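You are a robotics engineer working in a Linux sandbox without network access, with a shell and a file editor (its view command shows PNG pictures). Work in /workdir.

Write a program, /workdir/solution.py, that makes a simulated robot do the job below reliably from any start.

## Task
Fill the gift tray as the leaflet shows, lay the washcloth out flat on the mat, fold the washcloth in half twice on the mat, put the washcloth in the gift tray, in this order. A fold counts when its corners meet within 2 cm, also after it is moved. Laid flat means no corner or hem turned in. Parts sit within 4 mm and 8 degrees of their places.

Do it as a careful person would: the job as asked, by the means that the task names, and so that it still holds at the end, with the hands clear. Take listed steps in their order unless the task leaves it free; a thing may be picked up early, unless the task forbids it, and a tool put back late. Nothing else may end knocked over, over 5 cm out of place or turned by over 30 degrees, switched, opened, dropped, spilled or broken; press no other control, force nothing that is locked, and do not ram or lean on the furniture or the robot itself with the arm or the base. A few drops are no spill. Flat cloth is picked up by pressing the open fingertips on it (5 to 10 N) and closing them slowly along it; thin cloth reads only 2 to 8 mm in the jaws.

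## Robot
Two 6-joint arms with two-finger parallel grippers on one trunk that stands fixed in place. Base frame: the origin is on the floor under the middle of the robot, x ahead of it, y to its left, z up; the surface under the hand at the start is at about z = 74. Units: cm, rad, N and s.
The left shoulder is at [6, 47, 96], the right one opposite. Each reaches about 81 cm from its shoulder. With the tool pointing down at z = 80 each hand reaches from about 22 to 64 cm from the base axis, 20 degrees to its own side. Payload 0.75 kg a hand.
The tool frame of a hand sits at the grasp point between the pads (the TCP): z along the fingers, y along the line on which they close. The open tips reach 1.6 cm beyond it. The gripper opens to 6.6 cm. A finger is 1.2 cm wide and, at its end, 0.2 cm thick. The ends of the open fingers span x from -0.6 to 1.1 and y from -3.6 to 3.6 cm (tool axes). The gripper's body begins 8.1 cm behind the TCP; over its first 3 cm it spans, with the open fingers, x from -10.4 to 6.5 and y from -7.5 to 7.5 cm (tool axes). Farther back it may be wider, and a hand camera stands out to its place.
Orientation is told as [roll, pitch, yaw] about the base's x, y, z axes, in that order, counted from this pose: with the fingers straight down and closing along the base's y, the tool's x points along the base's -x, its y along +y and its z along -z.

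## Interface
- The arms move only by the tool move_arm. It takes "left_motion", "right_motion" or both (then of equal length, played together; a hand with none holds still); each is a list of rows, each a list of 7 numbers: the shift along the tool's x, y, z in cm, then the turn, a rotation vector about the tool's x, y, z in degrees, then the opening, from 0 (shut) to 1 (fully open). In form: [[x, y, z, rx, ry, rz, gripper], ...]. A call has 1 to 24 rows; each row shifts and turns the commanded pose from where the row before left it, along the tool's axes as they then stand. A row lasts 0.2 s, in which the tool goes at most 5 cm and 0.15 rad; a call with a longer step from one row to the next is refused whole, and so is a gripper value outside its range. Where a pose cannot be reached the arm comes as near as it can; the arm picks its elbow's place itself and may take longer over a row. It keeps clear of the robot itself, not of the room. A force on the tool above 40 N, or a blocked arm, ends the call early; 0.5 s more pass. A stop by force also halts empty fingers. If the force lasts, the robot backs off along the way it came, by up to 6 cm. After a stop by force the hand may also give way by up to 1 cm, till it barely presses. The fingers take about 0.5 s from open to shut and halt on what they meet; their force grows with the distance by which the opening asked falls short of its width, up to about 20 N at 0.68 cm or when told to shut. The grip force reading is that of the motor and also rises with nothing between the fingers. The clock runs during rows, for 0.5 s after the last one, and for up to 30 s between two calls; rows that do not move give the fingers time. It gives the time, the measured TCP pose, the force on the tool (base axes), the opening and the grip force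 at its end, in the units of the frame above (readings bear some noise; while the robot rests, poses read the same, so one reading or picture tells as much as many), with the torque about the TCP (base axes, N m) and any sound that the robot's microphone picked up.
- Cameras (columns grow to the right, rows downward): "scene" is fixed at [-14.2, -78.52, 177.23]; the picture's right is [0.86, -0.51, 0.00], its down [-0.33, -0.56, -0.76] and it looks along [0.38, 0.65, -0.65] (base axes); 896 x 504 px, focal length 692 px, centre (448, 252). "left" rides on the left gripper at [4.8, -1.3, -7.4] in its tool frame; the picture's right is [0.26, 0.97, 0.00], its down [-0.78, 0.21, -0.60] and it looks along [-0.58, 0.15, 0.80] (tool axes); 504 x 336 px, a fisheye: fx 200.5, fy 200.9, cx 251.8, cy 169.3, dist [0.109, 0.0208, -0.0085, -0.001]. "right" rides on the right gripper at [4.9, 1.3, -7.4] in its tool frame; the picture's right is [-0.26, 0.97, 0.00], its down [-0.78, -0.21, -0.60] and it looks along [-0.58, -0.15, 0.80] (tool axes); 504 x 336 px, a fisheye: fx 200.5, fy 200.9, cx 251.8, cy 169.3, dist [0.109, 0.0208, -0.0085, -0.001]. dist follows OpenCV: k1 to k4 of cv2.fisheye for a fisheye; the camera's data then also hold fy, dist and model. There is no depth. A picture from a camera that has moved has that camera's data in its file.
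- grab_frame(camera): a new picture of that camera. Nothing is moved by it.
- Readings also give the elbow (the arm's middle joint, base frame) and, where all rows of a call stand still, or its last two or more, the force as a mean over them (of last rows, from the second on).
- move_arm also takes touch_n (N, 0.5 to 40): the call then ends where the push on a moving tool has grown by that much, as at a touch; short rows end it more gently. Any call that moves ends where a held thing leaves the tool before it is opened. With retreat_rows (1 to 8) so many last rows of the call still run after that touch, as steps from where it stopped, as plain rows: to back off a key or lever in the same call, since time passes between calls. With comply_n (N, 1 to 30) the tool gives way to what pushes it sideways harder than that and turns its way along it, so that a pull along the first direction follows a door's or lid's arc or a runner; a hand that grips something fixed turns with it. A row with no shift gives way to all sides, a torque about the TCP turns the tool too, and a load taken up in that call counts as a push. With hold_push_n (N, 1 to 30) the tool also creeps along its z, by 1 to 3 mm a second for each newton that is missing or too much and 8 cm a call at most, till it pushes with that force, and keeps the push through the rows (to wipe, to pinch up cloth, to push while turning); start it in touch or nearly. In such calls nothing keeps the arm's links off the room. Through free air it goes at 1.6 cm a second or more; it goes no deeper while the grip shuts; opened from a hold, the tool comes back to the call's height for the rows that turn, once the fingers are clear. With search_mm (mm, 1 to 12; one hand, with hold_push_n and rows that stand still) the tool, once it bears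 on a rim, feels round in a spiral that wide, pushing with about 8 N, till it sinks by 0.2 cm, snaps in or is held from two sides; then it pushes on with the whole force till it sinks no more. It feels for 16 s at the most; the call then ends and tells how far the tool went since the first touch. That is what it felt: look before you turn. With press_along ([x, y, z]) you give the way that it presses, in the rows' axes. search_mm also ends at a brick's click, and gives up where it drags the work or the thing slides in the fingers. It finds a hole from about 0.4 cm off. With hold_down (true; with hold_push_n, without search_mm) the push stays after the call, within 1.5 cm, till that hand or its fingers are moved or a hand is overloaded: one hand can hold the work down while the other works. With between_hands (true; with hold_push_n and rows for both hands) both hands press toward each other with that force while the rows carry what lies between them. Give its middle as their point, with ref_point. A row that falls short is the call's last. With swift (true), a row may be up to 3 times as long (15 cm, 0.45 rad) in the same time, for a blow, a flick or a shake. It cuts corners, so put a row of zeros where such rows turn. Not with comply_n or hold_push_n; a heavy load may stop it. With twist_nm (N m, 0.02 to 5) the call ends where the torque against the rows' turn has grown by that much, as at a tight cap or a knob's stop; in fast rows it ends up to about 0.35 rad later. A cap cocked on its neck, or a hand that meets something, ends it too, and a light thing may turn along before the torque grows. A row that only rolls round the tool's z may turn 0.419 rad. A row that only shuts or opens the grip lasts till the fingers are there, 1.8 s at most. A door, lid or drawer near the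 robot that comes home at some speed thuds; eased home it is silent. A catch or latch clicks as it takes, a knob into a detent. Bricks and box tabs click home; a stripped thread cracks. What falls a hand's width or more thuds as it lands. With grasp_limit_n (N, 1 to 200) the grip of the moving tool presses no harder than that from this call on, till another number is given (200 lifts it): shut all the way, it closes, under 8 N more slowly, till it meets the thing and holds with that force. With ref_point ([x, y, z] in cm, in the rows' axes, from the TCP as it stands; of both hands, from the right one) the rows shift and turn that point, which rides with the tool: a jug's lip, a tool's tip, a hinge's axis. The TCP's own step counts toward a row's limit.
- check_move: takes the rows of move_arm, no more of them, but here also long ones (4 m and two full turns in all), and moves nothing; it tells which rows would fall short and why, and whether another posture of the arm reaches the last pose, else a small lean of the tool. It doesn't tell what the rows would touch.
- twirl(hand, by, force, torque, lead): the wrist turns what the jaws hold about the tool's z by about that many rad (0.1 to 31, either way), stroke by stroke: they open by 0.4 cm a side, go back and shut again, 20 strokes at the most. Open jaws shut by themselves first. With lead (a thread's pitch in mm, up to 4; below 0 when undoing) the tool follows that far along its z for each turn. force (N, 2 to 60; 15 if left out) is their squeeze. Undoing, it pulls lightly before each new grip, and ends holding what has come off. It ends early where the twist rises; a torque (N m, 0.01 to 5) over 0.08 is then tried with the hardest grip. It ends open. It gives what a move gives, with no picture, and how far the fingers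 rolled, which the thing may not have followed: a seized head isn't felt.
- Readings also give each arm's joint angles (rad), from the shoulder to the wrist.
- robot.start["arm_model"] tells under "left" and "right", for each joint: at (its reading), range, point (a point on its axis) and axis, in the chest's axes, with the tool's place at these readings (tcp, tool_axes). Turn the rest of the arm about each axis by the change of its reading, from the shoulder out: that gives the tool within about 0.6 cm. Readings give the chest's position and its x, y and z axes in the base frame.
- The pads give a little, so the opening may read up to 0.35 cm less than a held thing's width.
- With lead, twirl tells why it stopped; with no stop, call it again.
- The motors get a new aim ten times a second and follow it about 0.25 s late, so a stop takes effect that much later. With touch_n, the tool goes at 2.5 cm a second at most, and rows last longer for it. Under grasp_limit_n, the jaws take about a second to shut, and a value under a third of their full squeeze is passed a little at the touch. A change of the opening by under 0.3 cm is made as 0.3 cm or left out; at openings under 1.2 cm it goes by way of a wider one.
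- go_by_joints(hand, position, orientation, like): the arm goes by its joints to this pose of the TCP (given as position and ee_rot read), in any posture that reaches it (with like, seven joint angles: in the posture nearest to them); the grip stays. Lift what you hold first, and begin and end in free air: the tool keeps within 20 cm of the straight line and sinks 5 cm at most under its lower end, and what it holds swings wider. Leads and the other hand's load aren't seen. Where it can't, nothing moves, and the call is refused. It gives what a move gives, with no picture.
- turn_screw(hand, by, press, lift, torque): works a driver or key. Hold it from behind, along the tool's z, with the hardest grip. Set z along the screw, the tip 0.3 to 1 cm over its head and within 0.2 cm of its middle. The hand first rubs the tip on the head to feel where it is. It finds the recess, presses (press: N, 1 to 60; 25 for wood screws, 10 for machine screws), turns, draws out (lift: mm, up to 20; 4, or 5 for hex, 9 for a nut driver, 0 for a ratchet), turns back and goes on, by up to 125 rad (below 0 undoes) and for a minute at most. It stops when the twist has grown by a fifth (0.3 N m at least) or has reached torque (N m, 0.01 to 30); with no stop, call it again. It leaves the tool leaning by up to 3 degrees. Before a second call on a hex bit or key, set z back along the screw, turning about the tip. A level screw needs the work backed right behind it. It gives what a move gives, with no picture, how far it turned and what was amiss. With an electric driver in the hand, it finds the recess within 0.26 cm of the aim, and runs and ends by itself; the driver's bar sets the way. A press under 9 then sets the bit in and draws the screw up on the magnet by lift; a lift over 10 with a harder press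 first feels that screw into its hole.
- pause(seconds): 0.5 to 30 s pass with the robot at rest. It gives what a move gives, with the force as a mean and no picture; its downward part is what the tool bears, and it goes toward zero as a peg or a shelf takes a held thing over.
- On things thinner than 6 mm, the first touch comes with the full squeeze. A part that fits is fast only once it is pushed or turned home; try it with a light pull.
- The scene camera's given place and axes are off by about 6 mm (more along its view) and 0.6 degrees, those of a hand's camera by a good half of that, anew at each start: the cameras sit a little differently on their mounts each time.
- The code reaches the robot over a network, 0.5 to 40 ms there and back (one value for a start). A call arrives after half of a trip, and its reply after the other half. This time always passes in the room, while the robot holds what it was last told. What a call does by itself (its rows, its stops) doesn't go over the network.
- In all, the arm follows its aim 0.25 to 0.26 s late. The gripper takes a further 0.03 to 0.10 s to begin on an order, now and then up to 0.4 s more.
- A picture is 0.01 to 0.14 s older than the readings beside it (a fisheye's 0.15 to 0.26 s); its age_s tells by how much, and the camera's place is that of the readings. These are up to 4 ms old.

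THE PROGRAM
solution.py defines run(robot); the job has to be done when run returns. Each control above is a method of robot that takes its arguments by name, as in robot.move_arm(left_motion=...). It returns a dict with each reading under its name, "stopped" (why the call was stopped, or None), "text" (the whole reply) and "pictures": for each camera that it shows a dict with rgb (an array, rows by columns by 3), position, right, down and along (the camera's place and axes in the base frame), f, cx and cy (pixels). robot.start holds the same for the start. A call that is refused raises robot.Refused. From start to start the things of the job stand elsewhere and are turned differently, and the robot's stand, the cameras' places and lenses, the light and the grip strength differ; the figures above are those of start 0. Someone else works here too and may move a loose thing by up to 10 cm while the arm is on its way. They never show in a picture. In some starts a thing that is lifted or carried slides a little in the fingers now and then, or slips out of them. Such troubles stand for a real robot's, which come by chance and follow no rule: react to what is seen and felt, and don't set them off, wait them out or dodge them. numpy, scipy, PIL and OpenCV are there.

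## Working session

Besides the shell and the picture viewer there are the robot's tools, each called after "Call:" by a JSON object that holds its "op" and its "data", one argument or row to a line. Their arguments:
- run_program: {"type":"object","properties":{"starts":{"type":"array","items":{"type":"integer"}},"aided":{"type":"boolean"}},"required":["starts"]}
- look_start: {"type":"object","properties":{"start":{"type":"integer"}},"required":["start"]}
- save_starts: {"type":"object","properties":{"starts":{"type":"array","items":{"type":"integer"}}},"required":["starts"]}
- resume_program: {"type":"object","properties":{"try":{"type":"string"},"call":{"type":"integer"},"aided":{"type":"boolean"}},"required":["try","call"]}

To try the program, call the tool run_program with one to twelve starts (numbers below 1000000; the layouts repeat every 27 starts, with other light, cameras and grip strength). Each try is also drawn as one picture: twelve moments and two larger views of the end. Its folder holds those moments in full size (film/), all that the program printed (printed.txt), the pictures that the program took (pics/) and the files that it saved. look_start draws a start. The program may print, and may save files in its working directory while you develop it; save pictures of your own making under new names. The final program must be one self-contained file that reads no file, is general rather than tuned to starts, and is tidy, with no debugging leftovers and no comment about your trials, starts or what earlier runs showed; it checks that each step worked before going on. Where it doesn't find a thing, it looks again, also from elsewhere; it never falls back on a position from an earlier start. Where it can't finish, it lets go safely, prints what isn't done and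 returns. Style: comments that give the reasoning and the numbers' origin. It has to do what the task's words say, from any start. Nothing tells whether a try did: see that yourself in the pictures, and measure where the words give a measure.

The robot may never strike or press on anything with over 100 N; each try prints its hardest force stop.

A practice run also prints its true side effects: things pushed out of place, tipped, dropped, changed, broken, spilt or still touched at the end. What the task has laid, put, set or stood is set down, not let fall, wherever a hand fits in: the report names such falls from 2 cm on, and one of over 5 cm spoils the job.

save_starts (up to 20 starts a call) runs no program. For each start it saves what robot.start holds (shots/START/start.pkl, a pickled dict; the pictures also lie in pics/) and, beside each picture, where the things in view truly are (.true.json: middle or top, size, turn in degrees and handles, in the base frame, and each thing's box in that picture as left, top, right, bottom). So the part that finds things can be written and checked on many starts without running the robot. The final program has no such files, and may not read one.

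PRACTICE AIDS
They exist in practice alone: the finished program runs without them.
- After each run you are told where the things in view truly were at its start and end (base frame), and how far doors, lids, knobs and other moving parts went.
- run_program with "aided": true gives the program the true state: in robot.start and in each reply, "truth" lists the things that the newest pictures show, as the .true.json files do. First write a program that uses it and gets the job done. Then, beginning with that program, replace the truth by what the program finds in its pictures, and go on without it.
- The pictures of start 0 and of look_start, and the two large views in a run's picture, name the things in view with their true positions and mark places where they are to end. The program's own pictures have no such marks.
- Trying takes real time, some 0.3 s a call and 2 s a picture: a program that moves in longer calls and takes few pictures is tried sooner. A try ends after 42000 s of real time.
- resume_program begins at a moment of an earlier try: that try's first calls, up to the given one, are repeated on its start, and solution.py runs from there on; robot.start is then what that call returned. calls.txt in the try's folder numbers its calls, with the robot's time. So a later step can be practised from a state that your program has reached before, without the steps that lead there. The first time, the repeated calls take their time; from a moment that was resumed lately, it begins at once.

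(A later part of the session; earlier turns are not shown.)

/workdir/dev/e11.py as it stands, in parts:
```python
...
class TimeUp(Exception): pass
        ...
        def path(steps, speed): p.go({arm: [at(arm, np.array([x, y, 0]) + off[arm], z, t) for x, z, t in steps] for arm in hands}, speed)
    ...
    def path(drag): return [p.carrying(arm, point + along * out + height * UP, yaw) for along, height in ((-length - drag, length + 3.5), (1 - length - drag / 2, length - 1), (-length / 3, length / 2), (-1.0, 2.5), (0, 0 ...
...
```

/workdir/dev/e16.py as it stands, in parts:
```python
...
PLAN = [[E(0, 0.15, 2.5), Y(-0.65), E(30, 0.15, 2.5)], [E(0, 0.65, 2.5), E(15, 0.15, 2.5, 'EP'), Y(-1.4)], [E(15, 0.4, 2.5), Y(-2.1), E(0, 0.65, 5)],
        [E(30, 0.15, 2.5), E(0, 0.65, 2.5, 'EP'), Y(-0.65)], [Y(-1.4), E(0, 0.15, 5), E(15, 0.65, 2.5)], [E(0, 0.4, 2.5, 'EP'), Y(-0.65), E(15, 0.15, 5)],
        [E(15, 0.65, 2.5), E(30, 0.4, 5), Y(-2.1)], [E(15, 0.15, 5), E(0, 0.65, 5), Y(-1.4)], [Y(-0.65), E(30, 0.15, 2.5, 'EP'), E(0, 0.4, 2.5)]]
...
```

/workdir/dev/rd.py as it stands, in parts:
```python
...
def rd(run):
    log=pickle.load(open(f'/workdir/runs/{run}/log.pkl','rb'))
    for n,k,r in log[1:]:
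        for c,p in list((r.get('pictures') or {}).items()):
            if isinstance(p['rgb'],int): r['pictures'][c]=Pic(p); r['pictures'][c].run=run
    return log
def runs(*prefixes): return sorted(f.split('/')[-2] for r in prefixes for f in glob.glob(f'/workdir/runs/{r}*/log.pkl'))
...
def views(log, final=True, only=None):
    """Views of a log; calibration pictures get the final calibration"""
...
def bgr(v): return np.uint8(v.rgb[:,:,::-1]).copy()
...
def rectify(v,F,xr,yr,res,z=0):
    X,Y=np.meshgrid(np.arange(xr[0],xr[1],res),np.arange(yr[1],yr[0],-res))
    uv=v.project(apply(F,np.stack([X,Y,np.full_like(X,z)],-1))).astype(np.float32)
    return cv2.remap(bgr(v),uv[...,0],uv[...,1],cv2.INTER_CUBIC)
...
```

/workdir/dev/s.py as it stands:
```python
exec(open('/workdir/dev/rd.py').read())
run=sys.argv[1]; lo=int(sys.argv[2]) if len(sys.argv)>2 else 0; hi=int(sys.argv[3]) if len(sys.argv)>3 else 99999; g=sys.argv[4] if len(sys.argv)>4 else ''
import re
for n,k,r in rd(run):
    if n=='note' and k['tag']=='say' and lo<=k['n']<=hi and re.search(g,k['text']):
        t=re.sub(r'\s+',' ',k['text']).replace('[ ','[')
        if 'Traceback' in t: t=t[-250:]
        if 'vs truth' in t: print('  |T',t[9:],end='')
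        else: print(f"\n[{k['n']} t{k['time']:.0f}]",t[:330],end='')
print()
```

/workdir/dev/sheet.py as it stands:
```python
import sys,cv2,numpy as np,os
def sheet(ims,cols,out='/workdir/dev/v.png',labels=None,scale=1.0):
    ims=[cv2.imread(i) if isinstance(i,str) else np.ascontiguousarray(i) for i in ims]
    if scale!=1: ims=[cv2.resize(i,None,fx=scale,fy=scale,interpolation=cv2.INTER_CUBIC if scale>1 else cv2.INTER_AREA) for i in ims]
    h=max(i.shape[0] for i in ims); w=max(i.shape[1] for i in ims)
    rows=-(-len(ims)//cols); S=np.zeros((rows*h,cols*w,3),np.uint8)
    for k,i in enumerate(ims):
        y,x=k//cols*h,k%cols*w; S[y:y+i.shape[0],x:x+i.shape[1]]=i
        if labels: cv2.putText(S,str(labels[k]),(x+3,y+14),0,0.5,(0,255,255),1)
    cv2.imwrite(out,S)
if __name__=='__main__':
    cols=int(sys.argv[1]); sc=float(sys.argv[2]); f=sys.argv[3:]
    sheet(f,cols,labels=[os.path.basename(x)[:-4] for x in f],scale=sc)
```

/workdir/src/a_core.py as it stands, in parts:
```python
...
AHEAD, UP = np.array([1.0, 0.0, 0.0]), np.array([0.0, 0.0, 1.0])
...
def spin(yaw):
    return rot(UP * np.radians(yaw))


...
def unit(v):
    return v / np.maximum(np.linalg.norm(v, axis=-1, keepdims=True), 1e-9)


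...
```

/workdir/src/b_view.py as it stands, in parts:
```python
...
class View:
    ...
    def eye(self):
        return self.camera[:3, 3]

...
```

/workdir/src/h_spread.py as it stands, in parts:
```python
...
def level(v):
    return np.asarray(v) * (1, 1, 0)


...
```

```bash
cd /workdir; cat > dev/t_pk2.py <<'EOF'
import sys; sys.path.insert(0,'/workdir/dev')
from rd import *
def gap(C): return cdist(C[:,:2],C[:,:2]).max()
def f(v): return '('+','.join(f'{x:5.1f}' for x in v)+')'
for run in runs(*[a for a in sys.argv[1:] if a[0]!='-']):
    print('==',run); S={}
    for n,k,r in rd(run):
        if n!='note' or k['tag']!='state': continue
        nm=k['name']; S[nm]=k
        if nm=='lay' and k['phase']=='final': print(' strip',k['kind'],k['o'].round(2),'t',round(k['time']))
        if nm=='before': way,out=k['d'],-k['h']; A=np.c_[way,out,UP]
        if nm in('pressed','lifted','goal','down','released'):
            C=k['C'][k['order']][[1,2,3,0]]
            if nm=='pressed': near0=C[2:].mean(0); far0=C[:2].mean(0); tip0=k['tip']
            if nm=='goal': goal=k['goal']
            if nm=='lifted': print('   lifted w',k['w'],'far moved',f((C[:2].mean(0)-far0)@A),'b',f((C[1]-C[0])@A),'tip-near0',f((tip0-near0)@A))
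            if nm in('down','released'):
                P=(C-goal)@A; print(f'   {nm:8s}',*map(f,P),'| b',f((P[1]-P[0])[:2]),'d',f((P[2]-P[3])[:2]),'e',f((P[2:].mean(0)-P[:2].mean(0))[:2]),f'gap {gap(C):.2f}','tip',f((k['tip']-goal)@A),'w',k['w'])
        if nm=='cshut': cw=k['w']
        if nm=='cdone':
            C=k['C'][k['order']][[1,2,3,0]]
            ins=None
            cen=k['centre']; diag=unit(level(C.mean(0)-cen)); sg=np.sign(np.cross(way,out)[2]); w2=spin(-45*sg)@diag; o2=spin(45*sg)@diag
            P=(C-np.r_[C[:2,:2].mean(0),74.2])@np.c_[w2,o2,UP]; print(f'   {nm:8s}',*map(f,P),'| b',f((P[1]-P[0])[:2]),'d',f((P[2]-P[3])[:2]),'e',f((P[2:].mean(0)-P[:2].mean(0))[:2]),f'gap {gap(C):.2f}','w',cw,'tray' if C[0,1]<-28 else 'mat')
EOF
python3 dev/t_pk2.py 027
```

```text
== 027_start352
 strip E [2.28 1.18 0.04 0.51] t 614
   lifted w 0.54 far moved ( -0.0,  0.1,  0.0) b (  0.1,  0.5,  0.3) tip-near0 (  1.3, -4.9,  0.2)
   down     (  0.2, -0.4,  0.3) (  0.3,  0.2,  0.6) ( -5.0, -0.0,  5.0) ( -5.7, -1.4,  3.2) | b (  0.1,  0.6) d (  0.8,  1.4) e ( -5.6, -0.6) gap 6.28 tip ( -4.2, -4.9,  2.6) w 0.5
   released ( -0.1, -0.4,  0.3) (  0.0,  0.3,  0.6) (  0.6, -0.5,  2.3) ( -2.2, -0.6,  3.7) | b (  0.1,  0.6) d (  2.8,  0.1) e ( -0.8, -0.5) gap 2.81 tip ( -3.3, -4.7, 12.5) w 3.53
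   cdone    ( -0.1, -0.5,  0.6) (  0.1,  0.5,  0.6) (  0.3,  0.3,  2.3) ( -1.6,  0.3,  2.7) | b (  0.2,  1.0) d (  1.9, -0.0) e ( -0.7,  0.3) gap 1.90 w 0.83 tray
 strip E [-0.05  1.    0.11 -0.19] t 981
   lifted w 0.86 far moved ( -1.5,  0.7,  0.0) b (  0.1,  0.1,  0.6) tip-near0 (  1.2, -5.0,  0.0)
   down     (  0.1, -0.1,  0.3) (  0.1,  0.3,  1.0) ( -5.8, -0.0,  3.7) ( -5.7, -0.9,  3.1) | b (  0.1,  0.4) d ( -0.0,  0.9) e ( -5.8, -0.5) gap 5.97 tip ( -3.8, -4.8,  2.4) w 0.83
   released (  0.1, -0.1,  0.3) (  0.1,  0.5,  0.9) (  0.3,  0.5,  2.7) ( -1.6, -0.0,  3.0) | b (  0.1,  0.6) d (  1.9,  0.5) e ( -0.7,  0.1) gap 1.94 tip ( -2.8, -4.8, 12.5) w 3.53
   cdone    ( -0.3, -0.7,  0.3) (  0.3,  0.7,  1.3) (  1.7, -0.2,  2.0) (  0.3, -0.4,  3.4) | b (  0.6,  1.5) d (  1.4,  0.3) e (  1.0, -0.3) gap 2.06 w 0.9 mat
== 027_start360
== 027_start361
 strip E [ 0.3  1.7 -0.3 -0.3] t 522
   lifted w 1.02 far moved ( -1.5,  1.0, -0.1) b ( -0.3,  0.9,  0.9) tip-near0 (  1.1, -4.8,  0.1)
   down     (  0.3, -0.5,  0.3) ( -0.1,  0.4,  1.2) ( -3.9,  1.1,  3.8) ( -4.8, -1.5,  4.0) | b ( -0.3,  1.0) d (  1.0,  2.6) e ( -4.4, -0.2) gap 5.18 tip ( -2.7, -4.5,  2.7) w 1.02
   released (  0.3, -0.4,  0.3) ( -0.1,  0.4,  1.0) ( -0.3,  1.0,  2.5) ( -2.4, -0.3,  3.4) | b ( -0.3,  0.9) d (  2.2,  1.3) e ( -1.5,  0.4) gap 2.71 tip ( -2.0, -4.1, 12.9) w 3.53
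   cdone    (  0.4, -0.1,  0.3) ( -0.4,  0.1,  1.0) ( -0.0,  0.7,  1.9) ( -2.2, -0.1,  3.0) | b ( -0.9,  0.2) d (  2.2,  0.8) e ( -1.1,  0.3) gap 2.66 w 1.02 mat
 strip Y [ 1.83  1.53  0.93 -3.51] t 732
   lifted w 0.71 far moved ( -0.6,  1.8,  0.3) b (  1.5, -1.3,  0.6) tip-near0 (  1.0, -4.9, -0.2)
   down     ( -0.8,  0.7,  0.4) (  0.8, -0.5,  1.3) ( -0.7, -0.2,  3.6) ( -6.8, -2.5,  4.2) | b (  1.5, -1.3) d (  6.1,  2.3) e ( -3.8, -1.4) gap 7.81 tip ( -4.0, -4.3,  2.5) w 0.68
   released ( -0.8,  0.7,  0.3) (  0.8, -0.4,  1.2) ( -0.3,  0.2,  2.8) ( -0.9, -0.7,  4.2) | b (  1.5, -1.2) d (  0.7,  0.9) e ( -0.6, -0.4) gap 1.92 tip ( -2.8, -4.0, 12.6) w 3.5
   cdone    ( -0.8, -0.9,  0.6) (  0.8,  0.9,  2.1) ( -0.1,  0.7,  3.1) ( -0.7,  0.1,  4.4) | b (  1.7,  1.9) d (  0.6,  0.6) e ( -0.4,  0.4) gap 2.52 w 1.08 tray
 strip E [-0.01  1.1  -0.36 -1.44] t 1004
   lifted w 0.93 far moved ( -1.4,  0.5,  0.0) b ( -0.4, -1.2,  0.7) tip-near0 (  1.3, -4.7, -0.1)
   down     (  0.2,  0.6,  0.3) ( -0.2, -0.5,  0.9) ( -4.8, -0.2,  5.1) ( -5.3, -1.1,  3.7) | b ( -0.4, -1.1) d (  0.5,  0.9) e ( -5.0, -0.7) gap 5.75 tip ( -3.2, -4.7,  2.7) w 0.93
   released (  0.2,  0.6,  0.3) ( -0.5,  0.3,  1.1) (  1.3,  0.4,  3.2) ( -0.4, -0.5,  3.9) | b ( -0.7, -0.4) d (  1.7,  0.9) e (  0.6, -0.5) gap 1.97 tip ( -1.8, -4.4, 13.1) w 3.53
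   cdone    (  0.5, -0.5,  0.6) ( -0.5,  0.5,  0.6) (  1.4,  1.5,  2.3) ( -0.1,  1.0,  3.4) | b ( -1.0,  1.1) d (  1.5,  0.4) e (  0.6,  1.3) gap 2.19 w 0.99 tray
== 027_start364
 strip E [2.57 0.56 0.34 0.92] t 538
   lifted w 0.78 far moved ( -1.0,  0.2,  0.0) b (  0.1,  1.0,  0.6) tip-near0 (  1.3, -4.9, -0.2)
   down     ( -0.1, -0.5,  0.6) (  0.1,  0.5,  1.2) ( -5.2,  0.5,  3.2) ( -6.2, -0.9,  2.8) | b (  0.1,  1.0) d (  1.1,  1.5) e ( -5.7, -0.2) gap 6.48 tip ( -3.8, -4.9,  2.6) w 0.74
   released ( -0.1, -0.5,  0.3) (  0.2,  0.5,  0.8) (  2.6,  0.2,  1.5) (  1.1, -0.4,  1.8) | b (  0.2,  1.0) d (  1.5,  0.6) e (  1.8, -0.1) gap 2.75 tip ( -2.9, -4.9, 12.8) w 3.46
   cdone    ( -0.2, -0.5,  0.9) (  0.2,  0.5,  1.1) (  3.2, -0.4,  1.1) (  2.0, -0.5,  2.0) | b (  0.5,  1.0) d (  1.2,  0.1) e (  2.6, -0.5) gap 3.42 w 1.25 tray
 strip EP [-0.19  0.9  -0.61 -1.09] t 771
   lifted w 0.86 far moved ( -2.5,  0.7,  0.0) b ( -0.6, -0.8,  0.8) tip-near0 (  1.2, -4.9, -0.4)
   down     (  0.3,  0.4,  0.6) ( -0.3, -0.2,  1.3) ( -3.3, -0.3,  6.4) ( -3.4, -1.2,  5.4) | b ( -0.6, -0.6) d (  0.1,  0.9) e ( -3.4, -0.8) gap 4.03 tip ( -3.6, -4.8,  2.7) w 0.84
   released (  0.3,  0.4,  0.6) ( -0.3,  0.0,  1.2) (  0.7,  0.4,  2.3) ( -1.5, -0.3,  3.7) | b ( -0.6, -0.4) d (  2.2,  0.7) e ( -0.4, -0.1) gap 2.31 tip ( -2.4, -4.6, 12.8) w 3.53
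   cdone    (  0.2, -0.5,  0.7) ( -0.2,  0.5,  1.7) (  0.3,  0.1,  2.4) ( -1.8,  0.4,  2.9) | b ( -0.3,  1.0) d (  2.1, -0.4) e ( -0.7,  0.2) gap 2.14 w 1.06 tray
 strip Y [ 1.07  0.94  1.01 -0.17] t 998
   lifted w 0.63 far moved ( -1.5,  0.5,  0.0) b (  1.0, -0.1,  0.4) tip-near0 (  1.2, -5.0, -0.4)
   down     ( -0.5,  0.0,  0.3) (  0.5, -0.0,  0.7) ( -2.3,  0.3,  5.3) ( -6.3, -0.9,  2.8) | b (  1.0, -0.1) d (  4.0,  1.3) e ( -4.3, -0.3) gap 6.85 tip ( -4.0, -4.6,  2.6) w 0.61
   released ( -0.5,  0.0,  0.3) (  0.5, -0.0,  0.7) (  0.2,  0.9,  1.3) ( -0.3,  0.1,  2.4) | b (  1.0, -0.1) d (  0.5,  0.7) e ( -0.1,  0.5) gap 1.06 tip ( -3.2, -4.4, 12.6) w 3.51
   cdone    ( -0.4,  0.1,  0.6) (  0.4, -0.1,  1.0) (  0.2,  0.3,  1.6) (  0.1,  0.2,  2.9) | b (  0.9, -0.3) d (  0.1,  0.1) e (  0.2,  0.3) gap 0.91 w 1.35 tray
== 027_start367
 strip Y [0.54 1.82 0.64 2.02] t 491
   lifted w 0.69 far moved ( -1.9,  0.6,  0.0) b (  0.5,  2.1,  0.4) tip-near0 (  1.1, -4.8,  0.1)
   down     ( -0.2, -1.1,  0.3) (  0.2,  1.1,  0.7) ( -1.6,  1.4,  3.1) ( -5.3, -1.4,  4.2) | b (  0.5,  2.1) d (  3.8,  2.9) e ( -3.5, -0.0) gap 6.09 tip ( -4.0, -4.4,  2.4) w 0.67
   released ( -0.3, -1.1,  0.3) (  0.2,  1.1,  0.6) ( -0.7,  1.4,  1.1) ( -2.6, -0.1,  3.0) | b (  0.6,  2.1) d (  2.0,  1.5) e ( -1.6,  0.7) gap 3.10 tip ( -3.1, -4.4, 13.2) w 3.46
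   cdone    ( -0.3, -1.0,  0.3) (  0.3,  1.0,  0.3) (  0.0,  0.6,  1.0) ( -2.0, -0.7,  2.9) | b (  0.7,  2.0) d (  2.1,  1.2) e ( -1.0, -0.1) gap 2.91 w 1.39 mat
 strip E [ 0.01  0.81 -0.11  0.09] t 739
   lifted w 0.76 far moved ( -1.4,  0.5,  0.0) b ( -0.2,  0.2,  0.6) tip-near0 (  1.1, -4.9, -0.0)
   down     (  0.1, -0.1,  0.4) ( -0.1,  0.1,  1.0) ( -5.9,  0.3,  3.9) ( -6.4, -0.9,  2.7) | b ( -0.2,  0.2) d (  0.6,  1.2) e ( -6.2, -0.3) gap 6.60 tip ( -4.1, -4.5,  2.3) w 0.76
   released (  0.0,  0.0,  0.4) ( -0.2,  0.4,  0.8) (  0.5,  1.0,  1.8) ( -1.8,  0.5,  2.8) | b ( -0.2,  0.4) d (  2.3,  0.5) e ( -0.5,  0.5) gap 2.31 tip ( -3.4, -3.9, 12.0) w 3.44
   cdone    (  0.3, -0.7,  0.7) ( -0.3,  0.7,  0.6) (  0.3,  1.3,  1.3) ( -1.8,  1.0,  2.7) | b ( -0.5,  1.4) d (  2.1,  0.3) e ( -0.8,  1.1) gap 2.68 w 1.07 tray
 strip E [2.33 1.46 0.12 1.1 ] t 1002
   lifted w 0.61 far moved ( -0.6,  0.3,  0.0) b (  0.2,  1.1,  0.1) tip-near0 (  1.6, -5.4,  0.5)
   down     ( -0.0, -0.5,  0.3) (  0.1,  0.5,  0.4) ( -1.0,  0.6,  3.3) (-17.0,  4.3,  0.3) | b (  0.1,  1.1) d ( 16.0, -3.8) e ( -9.1,  2.4) gap 17.71 tip ( -4.0, -4.8,  3.0) w 0.59
   released ( -0.0, -0.5,  0.3) (  0.1,  0.6,  0.4) ( -0.4,  0.8,  2.0) (-17.0,  4.3,  0.3) | b (  0.1,  1.2) d ( 16.6, -3.6) e ( -8.8,  2.5) gap 17.71 tip ( -3.2, -4.1, 13.1) w 3.49
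 strip Y [ 1.23  2.49  1.39 -0.82] t 1143
   lifted w 0.59 far moved ( -1.7,  0.6,  0.0) b (  1.5, -0.7,  1.2) tip-near0 (  1.3, -5.1,  0.2)
   down     ( -0.8,  0.3,  0.3) (  0.8, -0.3,  1.5) ( -1.9,  1.7,  3.4) ( -6.5, -2.1,  2.5) | b (  1.5, -0.7) d (  4.7,  3.8) e ( -4.2, -0.2) gap 7.50 tip ( -4.1, -4.8,  2.7) w 0.59
   released ( -0.8,  0.3,  0.3) (  0.8, -0.2,  1.3) ( -1.1,  1.8,  1.3) ( -0.8, -0.5,  2.5) | b (  1.5, -0.6) d ( -0.2,  2.3) e ( -1.0,  0.6) gap 2.77 tip ( -3.3, -3.9, 12.4) w 3.49
   cdone    ( -0.8, -0.0,  0.6) (  0.8,  0.0,  0.9) ( -0.7,  1.6,  0.9) ( -0.5,  0.1,  2.4) | b (  1.5,  0.1) d ( -0.2,  1.4) e ( -0.6,  0.8) gap 2.14 w 0.94 tray
== 027_start370
 strip EP [-0.03  1.   -0.25  1.49] t 732
   lifted w 0.82 far moved ( -1.5,  0.8,  0.0) b ( -0.2,  1.5,  0.0) tip-near0 (  1.2, -4.8, -0.1)
   down     (  0.2, -0.8,  0.3) ( -0.0,  0.7,  0.4) ( -5.6, -0.3,  4.7) ( -5.9, -1.1,  2.6) | b ( -0.2,  1.6) d (  0.3,  0.8) e ( -5.8, -0.7) gap 6.14 tip ( -3.7, -4.6,  2.4) w 0.82
   released (  0.2, -0.8,  0.3) ( -0.0,  0.7,  0.4) (  0.6,  0.7,  2.2) ( -1.2, -0.3,  2.8) | b ( -0.2,  1.6) d (  1.8,  0.9) e ( -0.4,  0.2) gap 2.01 tip ( -2.5, -4.8, 12.9) w 3.53
   cdone    (  0.1, -1.6,  0.3) ( -0.1,  1.6,  0.3) (  0.9,  1.3,  1.0) ( -0.6,  0.8,  2.7) | b ( -0.1,  3.3) d (  1.5,  0.4) e (  0.1,  1.1) gap 3.26 w 0.89 mat
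 strip Y [ 0.63 -0.68  0.34  1.51] t 1109
   lifted w 0.46 far moved ( -1.7,  0.6,  0.0) b (  0.0,  1.4,  0.0) tip-near0 (  0.8, -5.1, -0.2)
   down     ( -0.0, -0.7,  0.3) (  0.1,  0.7,  0.3) ( -2.0, -1.3,  4.0) ( -6.1, -0.6,  4.0) | b (  0.1,  1.4) d (  4.1, -0.7) e ( -4.1, -0.9) gap 6.38 tip ( -4.3, -4.4,  2.0) w 0.46
   released ( -0.1, -0.7,  0.3) (  0.1,  0.8,  0.4) ( -0.8,  0.6,  1.8) ( -4.0,  0.4,  3.5) | b (  0.2,  1.5) d (  3.2,  0.1) e ( -2.4,  0.4) gap 4.10 tip ( -3.3, -4.7, 12.0) w 3.46
   cdone    ( -0.3, -0.9,  0.7) (  0.3,  0.9,  0.6) (  0.1,  0.2,  1.7) ( -1.8,  0.4,  4.4) | b (  0.5,  1.7) d (  1.9, -0.2) e ( -0.9,  0.3) gap 2.10 w 0.92 tray
== 027_start373
 strip E [-0.    0.2  -0.21  0.4 ] t 525
   lifted w 1.02 far moved ( -1.6,  0.4,  0.0) b ( -0.2,  0.3,  0.4) tip-near0 (  1.1, -4.9, -0.2)
   down     (  0.2, -0.1,  0.3) ( -0.0,  0.1,  0.7) ( -4.6, -0.8,  5.0) ( -5.4, -1.3,  3.7) | b ( -0.2,  0.3) d (  0.8,  0.5) e ( -5.1, -1.1) gap 5.69 tip ( -3.1, -4.9,  2.4) w 1.02
   released (  0.2, -0.1,  0.3) ( -0.0,  0.2,  0.7) (  1.4, -0.1,  1.5) ( -0.4, -0.3,  2.8) | b ( -0.2,  0.4) d (  1.8,  0.2) e (  0.4, -0.2) gap 1.80 tip ( -2.2, -4.8, 12.3) w 3.53
   cdone    ( -0.2, -0.6,  0.6) (  0.2,  0.6,  0.6) (  1.6,  0.2,  1.2) (  0.1,  0.3,  3.0) | b (  0.3,  1.3) d (  1.5, -0.1) e (  0.9,  0.3) gap 1.99 w 0.99 tray
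 strip E [ 3.58  0.96 -0.6  -0.01] t 793
   lifted w 0.46 far moved (  0.0,  0.0,  0.0) b ( -0.6, -0.0,  0.5) tip-near0 (  2.5, -4.7,  0.4)
   down     (  0.3,  0.0,  0.6) ( -0.2,  0.1,  1.0) ( -6.2, -1.0,  4.7) (-22.3,  3.5,  0.3) | b ( -0.5,  0.1) d ( 16.2, -4.5) e (-14.3,  1.2) gap 22.92 tip ( -4.0, -4.9,  2.7) w 0.43
   released (  0.3,  0.0,  0.6) ( -0.3,  0.2,  1.0) (  0.0, -1.0,  2.9) (-22.3,  3.6,  0.3) | b ( -0.6,  0.2) d ( 22.3, -4.6) e (-11.1,  1.2) gap 22.84 tip ( -3.3, -4.8, 12.4) w 3.53
 strip Y [ 2.26  2.14  1.94 -1.96] t 1023
   lifted w 0.3 far moved ( -1.4,  0.6,  0.1) b (  1.0, -1.8,  1.2) tip-near0 (  1.4, -5.1,  0.0)
== 027_start376
 strip E [-0.08  1.4  -0.49  1.47] t 822
   lifted w 0.77 far moved ( -1.5,  0.5,  0.0) b ( -0.6,  1.4,  1.0) tip-near0 (  1.0, -5.0,  0.0)
   down     (  0.3, -0.7,  0.3) ( -0.3,  0.7,  1.4) ( -5.1,  0.8,  4.3) ( -6.3, -2.0,  4.2) | b ( -0.6,  1.4) d (  1.2,  2.8) e ( -5.7, -0.6) gap 6.76 tip ( -4.1, -4.6,  2.4) w 0.77
   released (  0.3, -0.7,  0.3) ( -0.3,  0.8,  1.2) ( -0.8,  1.1,  2.3) ( -3.1,  0.4,  2.9) | b ( -0.6,  1.5) d (  2.3,  0.8) e ( -2.0,  0.7) gap 3.55 tip ( -3.4, -4.5, 12.2) w 3.48
   cdone    (  0.3, -0.7,  0.3) ( -0.3,  0.7,  0.5) ( -0.6,  1.0,  1.7) ( -2.8,  0.3,  2.7) | b ( -0.7,  1.3) d (  2.3,  0.7) e ( -1.7,  0.7) gap 3.32 w 0.92 mat
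 strip E [-0.07  0.9  -0.12 -1.01] t 1041
   lifted w 0.46 far moved ( -1.7,  0.6,  0.0) b ( -0.1, -1.0,  0.8) tip-near0 (  0.9, -4.9, -0.2)
   down     (  0.1,  0.5,  0.5) ( -0.1, -0.6,  1.4) ( -5.2, -1.1,  5.4) ( -6.4, -2.3,  4.4) | b ( -0.1, -1.1) d (  1.1,  1.2) e ( -5.8, -1.7) gap 7.02 tip ( -4.3, -5.0,  2.4) w 0.46
   released ( -0.1,  0.5,  0.5) ( -0.3, -0.4,  1.3) ( -0.7, -0.2,  3.3) ( -2.5, -1.5,  3.5) | b ( -0.1, -0.9) d (  1.8,  1.2) e ( -1.4, -0.9) gap 3.08 tip ( -3.6, -4.7, 11.7) w 3.48
   cdone    ( -0.1, -0.0,  0.6) (  0.1,  0.0,  1.2) ( -0.4, -0.3,  2.9) ( -2.2, -1.6,  3.0) | b (  0.1,  0.0) d (  1.9,  1.3) e ( -1.3, -1.0) gap 2.82 w 1.3 tray
== 027_start377
```

```bash
cd /workdir; cat > dev/t_at.py <<'EOF'
"""t_at.py RUN:t0:t1 ... -> crops round the cloth corner nearest to the picture centre"""
import sys; sys.path.insert(0,'/workdir/dev')
from rd import *
ims=[];lab=[]
for a in sys.argv[1:]:
    run,t0,t1=a.split(':'); run=runs(run.split('_')[0]+'_start'+run.split('_')[1])[0]; log=rd(run); t=0; want=[];n=0
    for nm,k,r in log[1:]:
        if nm=='note': continue
        n+=1; t=r.get('time',t)
        if nm=='grab_frame' and float(t0)<=t<=float(t1) and k['camera']!='scene': want.append((n,t))
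    V={v.n:v for v in views(log,only=[n for n,t in want])}
    for n,t in want:
        ims.append(cv2.resize(bgr(V[n]),None,fx=1,fy=1)); lab.append(f'{run[-3:]} n{n} t{t:.0f}')
sheet(ims,3,labels=lab,scale=1.0,out='/workdir/dev/v.png')
EOF
python3 dev/t_at.py 027_352:614:634 027_373:793:815 027_364:771:795
```

```text
(no output)
```

View /workdir/dev/v.png

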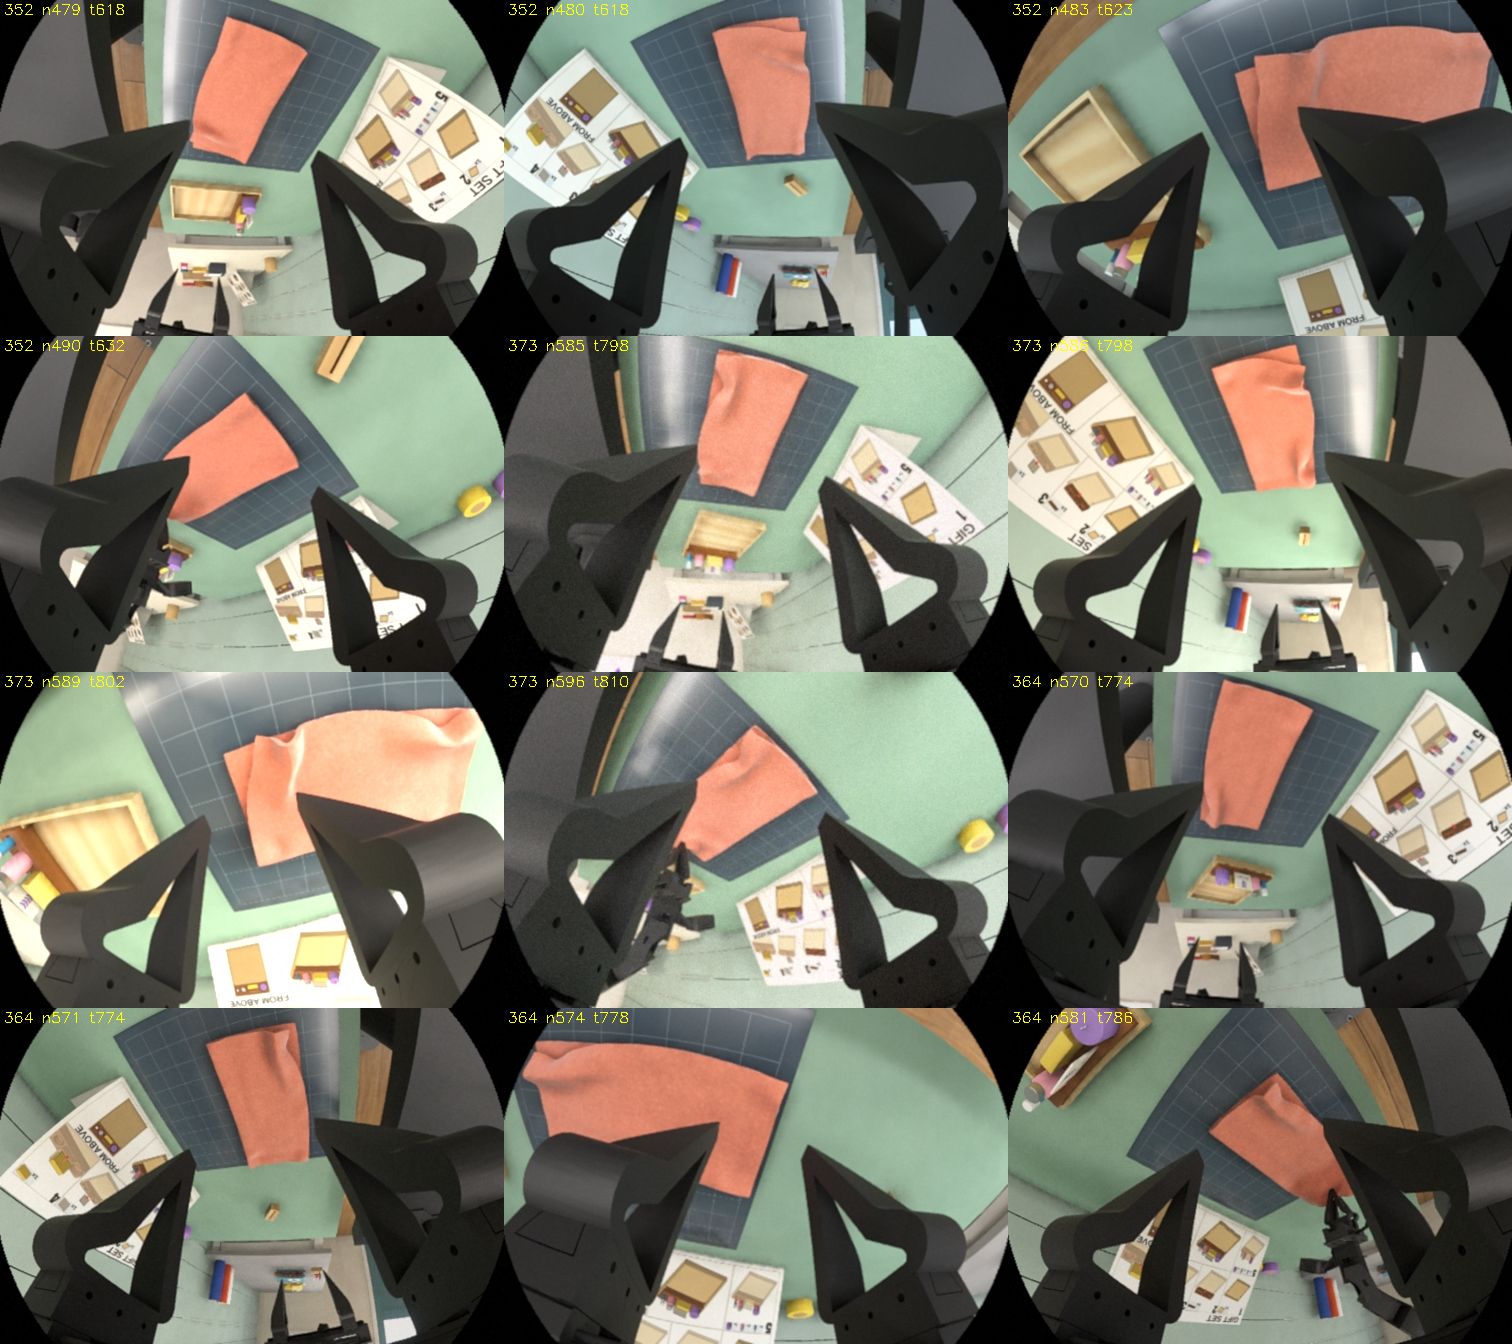

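```bash
cd /workdir; cat > dev/t_pk3.py <<'EOF'
import sys; sys.path.insert(0,'/workdir/dev')
from rd import *
ims=[];lab=[]
for run in runs(*sys.argv[1:]):
    log=rd(run); S={}; todo=[]
    for n,k,r in log:
        if n!='note' or k['tag']!='state': continue
        S[k['name']]=k
        if k['name']=='released': todo.append((k,S['before'],S['goal'],S['down']))
    ns=[k['n'] for n,k,r in log if n=='note' and k['tag']=='view']
    for k,b,g,d in todo:
        want=[n for n in ns if n>k['n']][:2]; V=views(log,only=want); way,out=b['d'],-b['h']
        if np.cross(way,out)[2]<0: R=np.c_[way,out,UP]
        else: R=np.c_[way,out,UP]
        F=np.eye(4); F[:3,:3]=R; F[:3,3]=g['goal']; C=(k['C'][k['order']][[1,2,3,0]]-g['goal'])@R
        e=(C[2:].mean(0)-C[:2].mean(0))[:2]
        if abs(e[0])>5: continue
        row=[]
        for v in V:
            im=rectify(v,F,(-20,5),(-20,5),0.1,1.2)
            for c,col in zip(C,((255,0,0),(0,255,0),(0,255,255),(255,0,255))): cv2.circle(im,(int((c[0]+20)*10),int((5-c[1])*10)),3,col,-1)
            row.append(im)
        ims.append(np.hstack(row)); lab.append(f"{run[-3:]} t{k['time']:.0f} e{e.round(1)} m-tip{C[2:,0].mean()-((d['tip']-g['goal'])@way):.1f}")
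sheet(ims,3,labels=lab,scale=1.0,out='/workdir/dev/v.png')
EOF
python3 dev/t_pk3.py 027
```

```text
(no output)
```

View /workdir/dev/v.png

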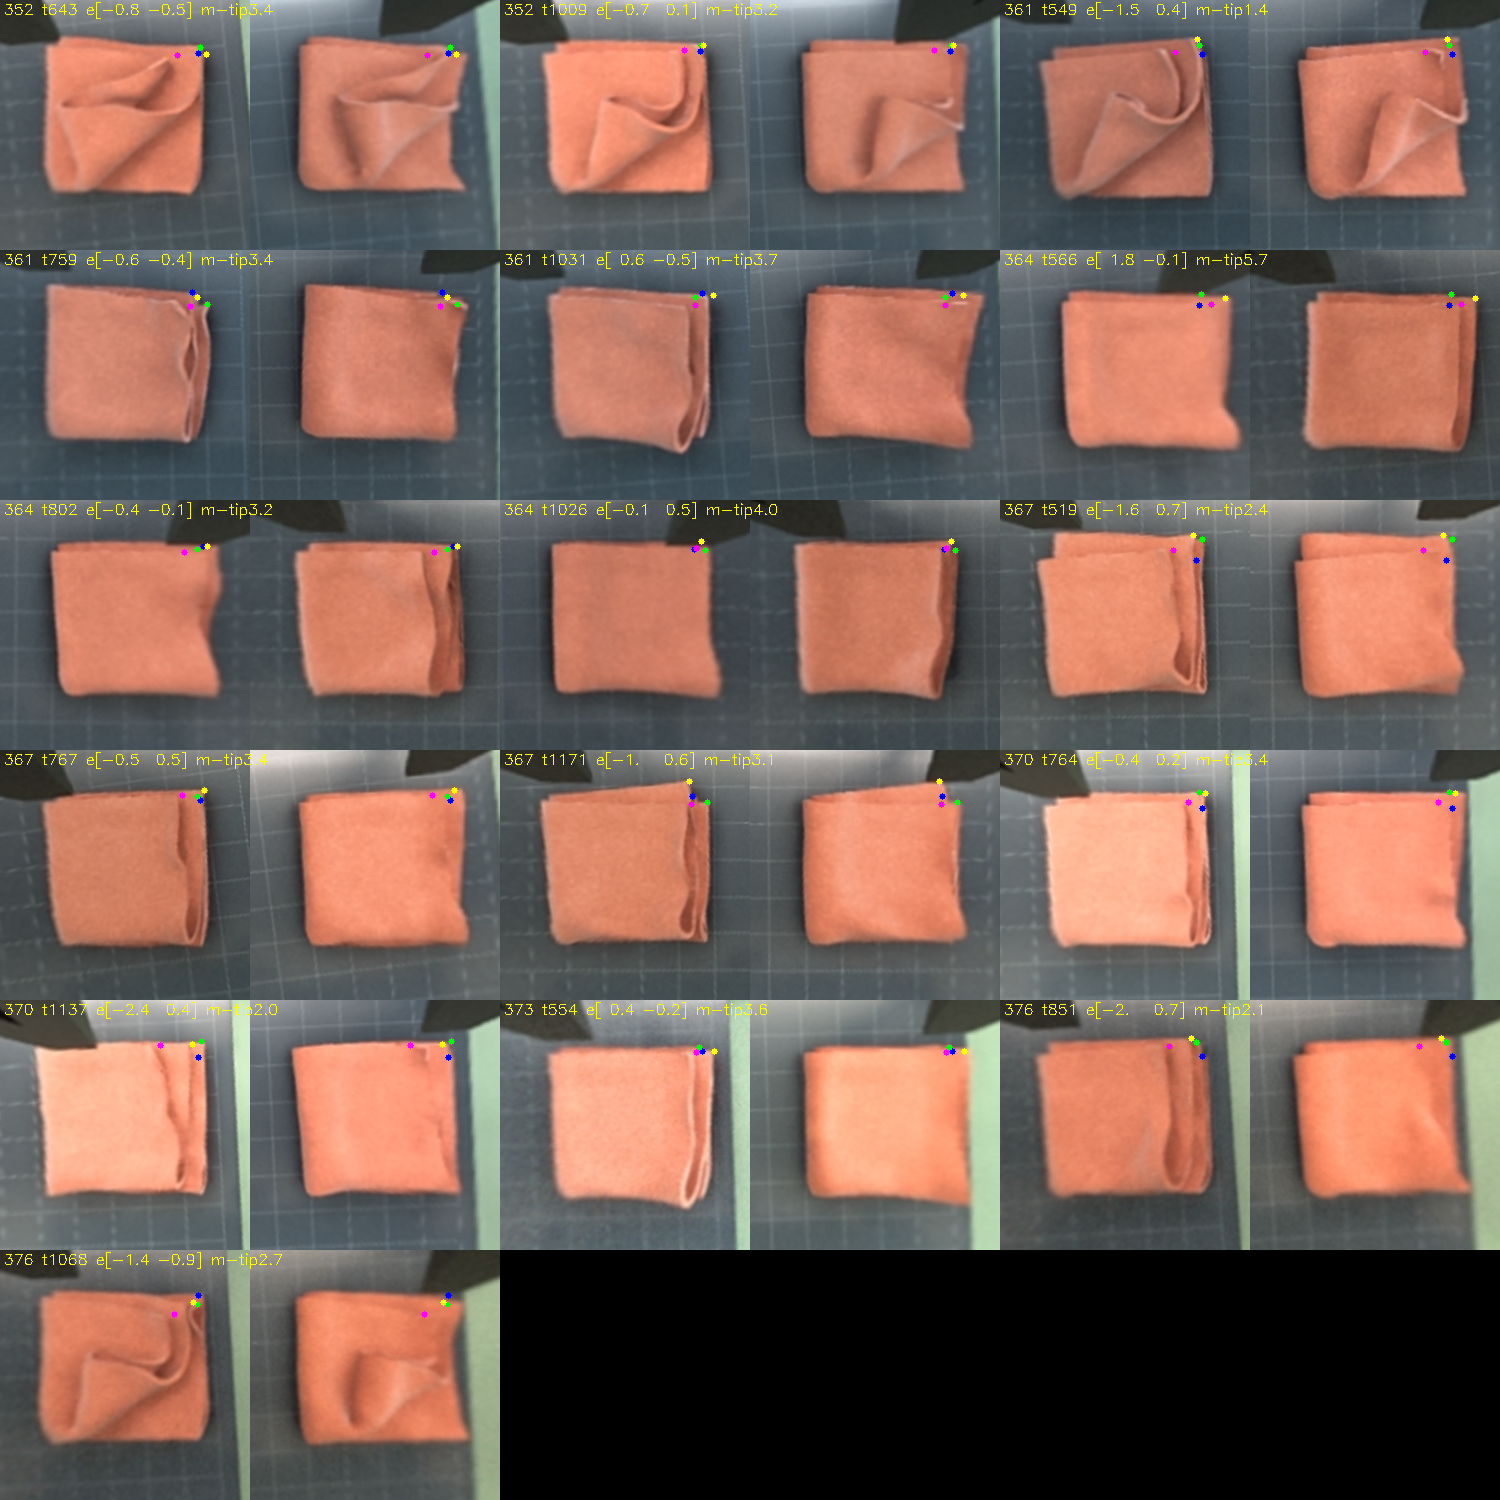

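```bash
cd /workdir
python3 - <<'EOF'
import sys; sys.path.insert(0,'/workdir/dev')
from rd import *
for run in runs('027'):
    S={}
    for n,k,r in rd(run):
        if n!='note' or k['tag']!='state': continue
        S[k['name']]=k
        if k['name']=='released':
            b=S['before']; g=S['goal']['goal']; A=np.c_[b['d'],-b['h'],UP]; d=S['down']; C=(k['C'][k['order']][[1,2,3,0]]-g)@A; tip=(d['tip']-g)@A
            l=S['lifted']; Cl=(l['C'][l['order']][[3,0]]-l['tip'])@A
            print(run[-3:],round(k['time']),'m-tip',round(C[2:,0].mean()-tip[0],1),'centre-tip down',((d['centre']-d['tip'])@A).round(1),'moved',((k['centre']-d['centre'])@A).round(2),'F',S['pressed']['F'],'lifted',Cl.round(1).tolist(),'w',d['w'])
EOF
python3 dev/s.py 027_start377 60 140 . | cut -c1-220 | tail -60
```

```text
352 643 m-tip 3.4 centre-tip down [-3.6 -1.3 -1.1] moved [-0.1  -0.01 -0.1 ] F [-2.  -2.5 11.5] lifted [[-1.1, 4.9, 2.4], [-1.6, 3.5, 0.7]] w 0.5
352 1009 m-tip 3.2 centre-tip down [-3.7 -1.5 -0.9] moved [ 0.3   0.02 -0.1 ] F [-0.8 -1.7  7.2] lifted [[-2.2, 4.7, 0.9], [-2.0, 3.8, 0.5]] w 0.83
361 549 m-tip 1.4 centre-tip down [-4.5 -2.1 -1.2] moved [ 0.1 -0.1 -0.1] F [-2.3 -1.7  8.1] lifted [[-2.5, 5.0, 0.3], [-2.2, 2.8, -0.4]] w 1.02
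361 759 m-tip 3.4 centre-tip down [-3.6 -1.7 -1. ] moved [ 0.3   0.01 -0.2 ] F [-4.4 -4.1 10.9] lifted [[-0.6, 5.4, 1.4], [-2.2, 3.2, 1.5]] w 0.68
361 1031 m-tip 3.7 centre-tip down [-3.9 -1.4 -1.1] moved [ 0.41 -0.17 -0.2 ] F [-2.  -4.   8.3] lifted [[-2.5, 4.0, 1.3], [-2.3, 3.3, 0.4]] w 0.93
364 566 m-tip 5.7 centre-tip down [-2.9 -1.8 -0.9] moved [ 0.71 -0.15 -0.4 ] F [-5.6  4.6 16.7] lifted [[-1.8, 5.2, 0.4], [-2.4, 3.6, -1.3]] w 0.74
364 802 m-tip 3.2 centre-tip down [-3.6 -1.6 -1.2] moved [ 0.4 -0.3 -0.2] F [-2.3  2.4  7.6] lifted [[-1.5, 4.7, 2.8], [-0.9, 3.9, 2.1]] w 0.84
364 1026 m-tip 4.0 centre-tip down [-3.4 -1.9 -1.1] moved [ 0.4   0.01 -0.2 ] F [-2.7  2.8 13.2] lifted [[0.7, 4.9, 3.5], [-2.5, 3.5, 0.0]] w 0.61
367 519 m-tip 2.4 centre-tip down [-3.5 -2.  -1. ] moved [ 0.1 -0.1 -0.2] F [-3.  -2.6 14.3] lifted [[0.8, 6.3, 1.7], [-1.9, 3.1, 0.4]] w 0.67
367 767 m-tip 3.4 centre-tip down [-3.1 -2.3 -0.9] moved [ 0.29  0.14 -0.2 ] F [-2.9 -4.6 16.6] lifted [[-2.6, 4.2, 1.3], [-2.2, 3.6, -0.2]] w 0.76
367 1034 m-tip -4.7 centre-tip down [-5.  -1.1 -1.8] moved [-0.  -0.1  0. ] F [-2.5 -1.8 10. ] lifted [[-2.2, 5.8, 0.0], [-4.3, 4.9, -4.1]] w 0.59
367 1171 m-tip 3.1 centre-tip down [-3.3 -1.8 -1.2] moved [ 0.2  0.  -0.2] F [-4.8 -5.1 11.7] lifted [[-2.0, 6.2, 0.7], [-2.7, 2.1, -0.9]] w 0.59
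370 764 m-tip 3.4 centre-tip down [-3.6 -1.9 -0.9] moved [ 0.51 -0.29 -0.2 ] F [-7.9 -3.1 16.9] lifted [[-2.7, 3.9, 0.7], [-2.4, 3.2, -0.3]] w 0.82
370 1137 m-tip 2.0 centre-tip down [-3.4 -2.  -0.6] moved [ 0.1  0.  -0.2] F [-3.5 -3.2 14. ] lifted [[-1.0, 3.3, 2.7], [-2.5, 4.1, -0.1]] w 0.46
373 554 m-tip 3.6 centre-tip down [-3.9 -2.1 -1. ] moved [ 0.4  -0.09 -0.2 ] F [-4.3 -2.7 12.6] lifted [[-2.2, 4.0, 2.3], [-2.3, 3.7, 0.4]] w 1.02
373 826 m-tip -7.1 centre-tip down [-5.7 -0.8 -1.5] moved [0. 0. 0.] F [-3.1 -2.6 14.2] lifted [[-2.5, 4.0, 1.4], [-4.3, 4.4, -4.2]] w 0.43
376 851 m-tip 2.1 centre-tip down [-3.5 -2.  -0.9] moved [ 0.2   0.01 -0.2 ] F [-5.3 -3.5 13.3] lifted [[-2.3, 5.1, 0.4], [-2.4, 2.8, -1.5]] w 0.77
376 1068 m-tip 2.7 centre-tip down [-3.6 -1.3 -0.9] moved [ 0.   0.  -0.1] F [-4.3 -4.5 17.9] lifted [[-1.7, 3.6, 2.7], [-1.8, 3.7, 0.5]] w 0.46

[60 t74] take insert [0.12 -0.16 0.01] [0.3 -0.1 1.1]
[61 t75] width 5.74 30.4
[65 t79] refit insert held [0.01 0.14 -0. 0.24 -0.07 -0.79] 0.87 295  |T  [-0.08 0.03 0.06] -0.4
[66 t80] set down insert [0.03 -0.13 -0.04 -0. -0. -0.01] [-0.9 3.8 14.3]
[79 t99] refit insert [-0.05 -0.15 0.02 0.03 -0.01 -0.34] 0.91 307  |T  [-0.08 -0.1 0.02] 0.3
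[81 t101] take insert [0.28 0.03 0.38] [-1.9 -3.5 0.8]
[82 t102] width 5.74 29.7
[86 t109] refit insert held [-0.11 -0.1 0. -0.42 1.16 0.19] 0.77 241  |T  [-0.13 -0.22 -0.08] -0.1
[86 t109] refit tray [-0.01 -0.07 0. 0. -0. 0.07] 0.42 42  |T  [-0.04 -0.28 -0.13] 0.2
[90 t113] way [1. 1. 0.]
[91 t115] sweep [-0.28 -0.28 -0.01] [-0.54 -0.44 0.26 -4.66 3.35 0.02] [-2. 1.2 7. ]
[92 t116] sweep [-0.28 0.5 0.01] [-0.46 -0.04 0.17 -5.03 3.29 0.15] [2.3 0.1 -0.4]
[93 t117] sweep [-0.28 0.9 -0.08] [-0.51 0.12 0.14 -4.95 3.6 0.31] [5. 1.3 0.2]
[94 t118] sweep [-0.28 1.3 -0.11] [-0.5 0.45 0.08 -5.22 3.4 0.18] [5.4 0.5 -0.6]
[95 t119] sweep [-0.28 1.5 -0.54] [-0.59 0.83 -0.14 -5.28 4.07 0.68] [2. 3.2 2.6]
[96 t121] sweep [0.5 0.93 -0.39] [0.19 1.11 -0.43 0.08 3.22 0.42] [-3.8 -0.1 0.2]
[97 t123] sweep [0.75 1.18 -1.07] [0.16 0.88 -0.6 -0.43 3.77 0.18] [-2.6 -4. 11.2]
[98 t124] sweep [1. 1.43 -1.37] [0.14 0.89 -0.65 -0.7 4.07 0.09] [-1.4 -4.6 16.9]
[101 t127] refit insert held [-0.1 0.02 -0.03 0.52 2.83 -0.15] 0.79 245
[105 t134] refit insert held [-0. 0.02 -0. 0.56 -0.07 0.04] 0.78 245  |T  [-0.05 -0.08 0.06] 0.0
[106 t136] set down insert [-0.2 0.05 0.03 -0. 0.01 0. ] [-0.7 -1.1 5.3]
[108 t138] LOST the insert would not go into the tray
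[126 t165] refit insert [0.7 0.41 0.26 0.11 0.16 -1.85] 0.19 62  |T  [7.22 3.93 0.01] -0.3
[126 t165] LOST the insert is no longer where it was
[134 t176] ^^^^^^^^^^^^^^^^^^^^^^^^^^^^^^^^^^^^^^ File "solution.py", line 967, in match score = agreement / (weight + 0.5 * np.abs(template).sum() + 1) ^^^^^^^^ UnboundLocalError: cannot access local variable 'template'
```

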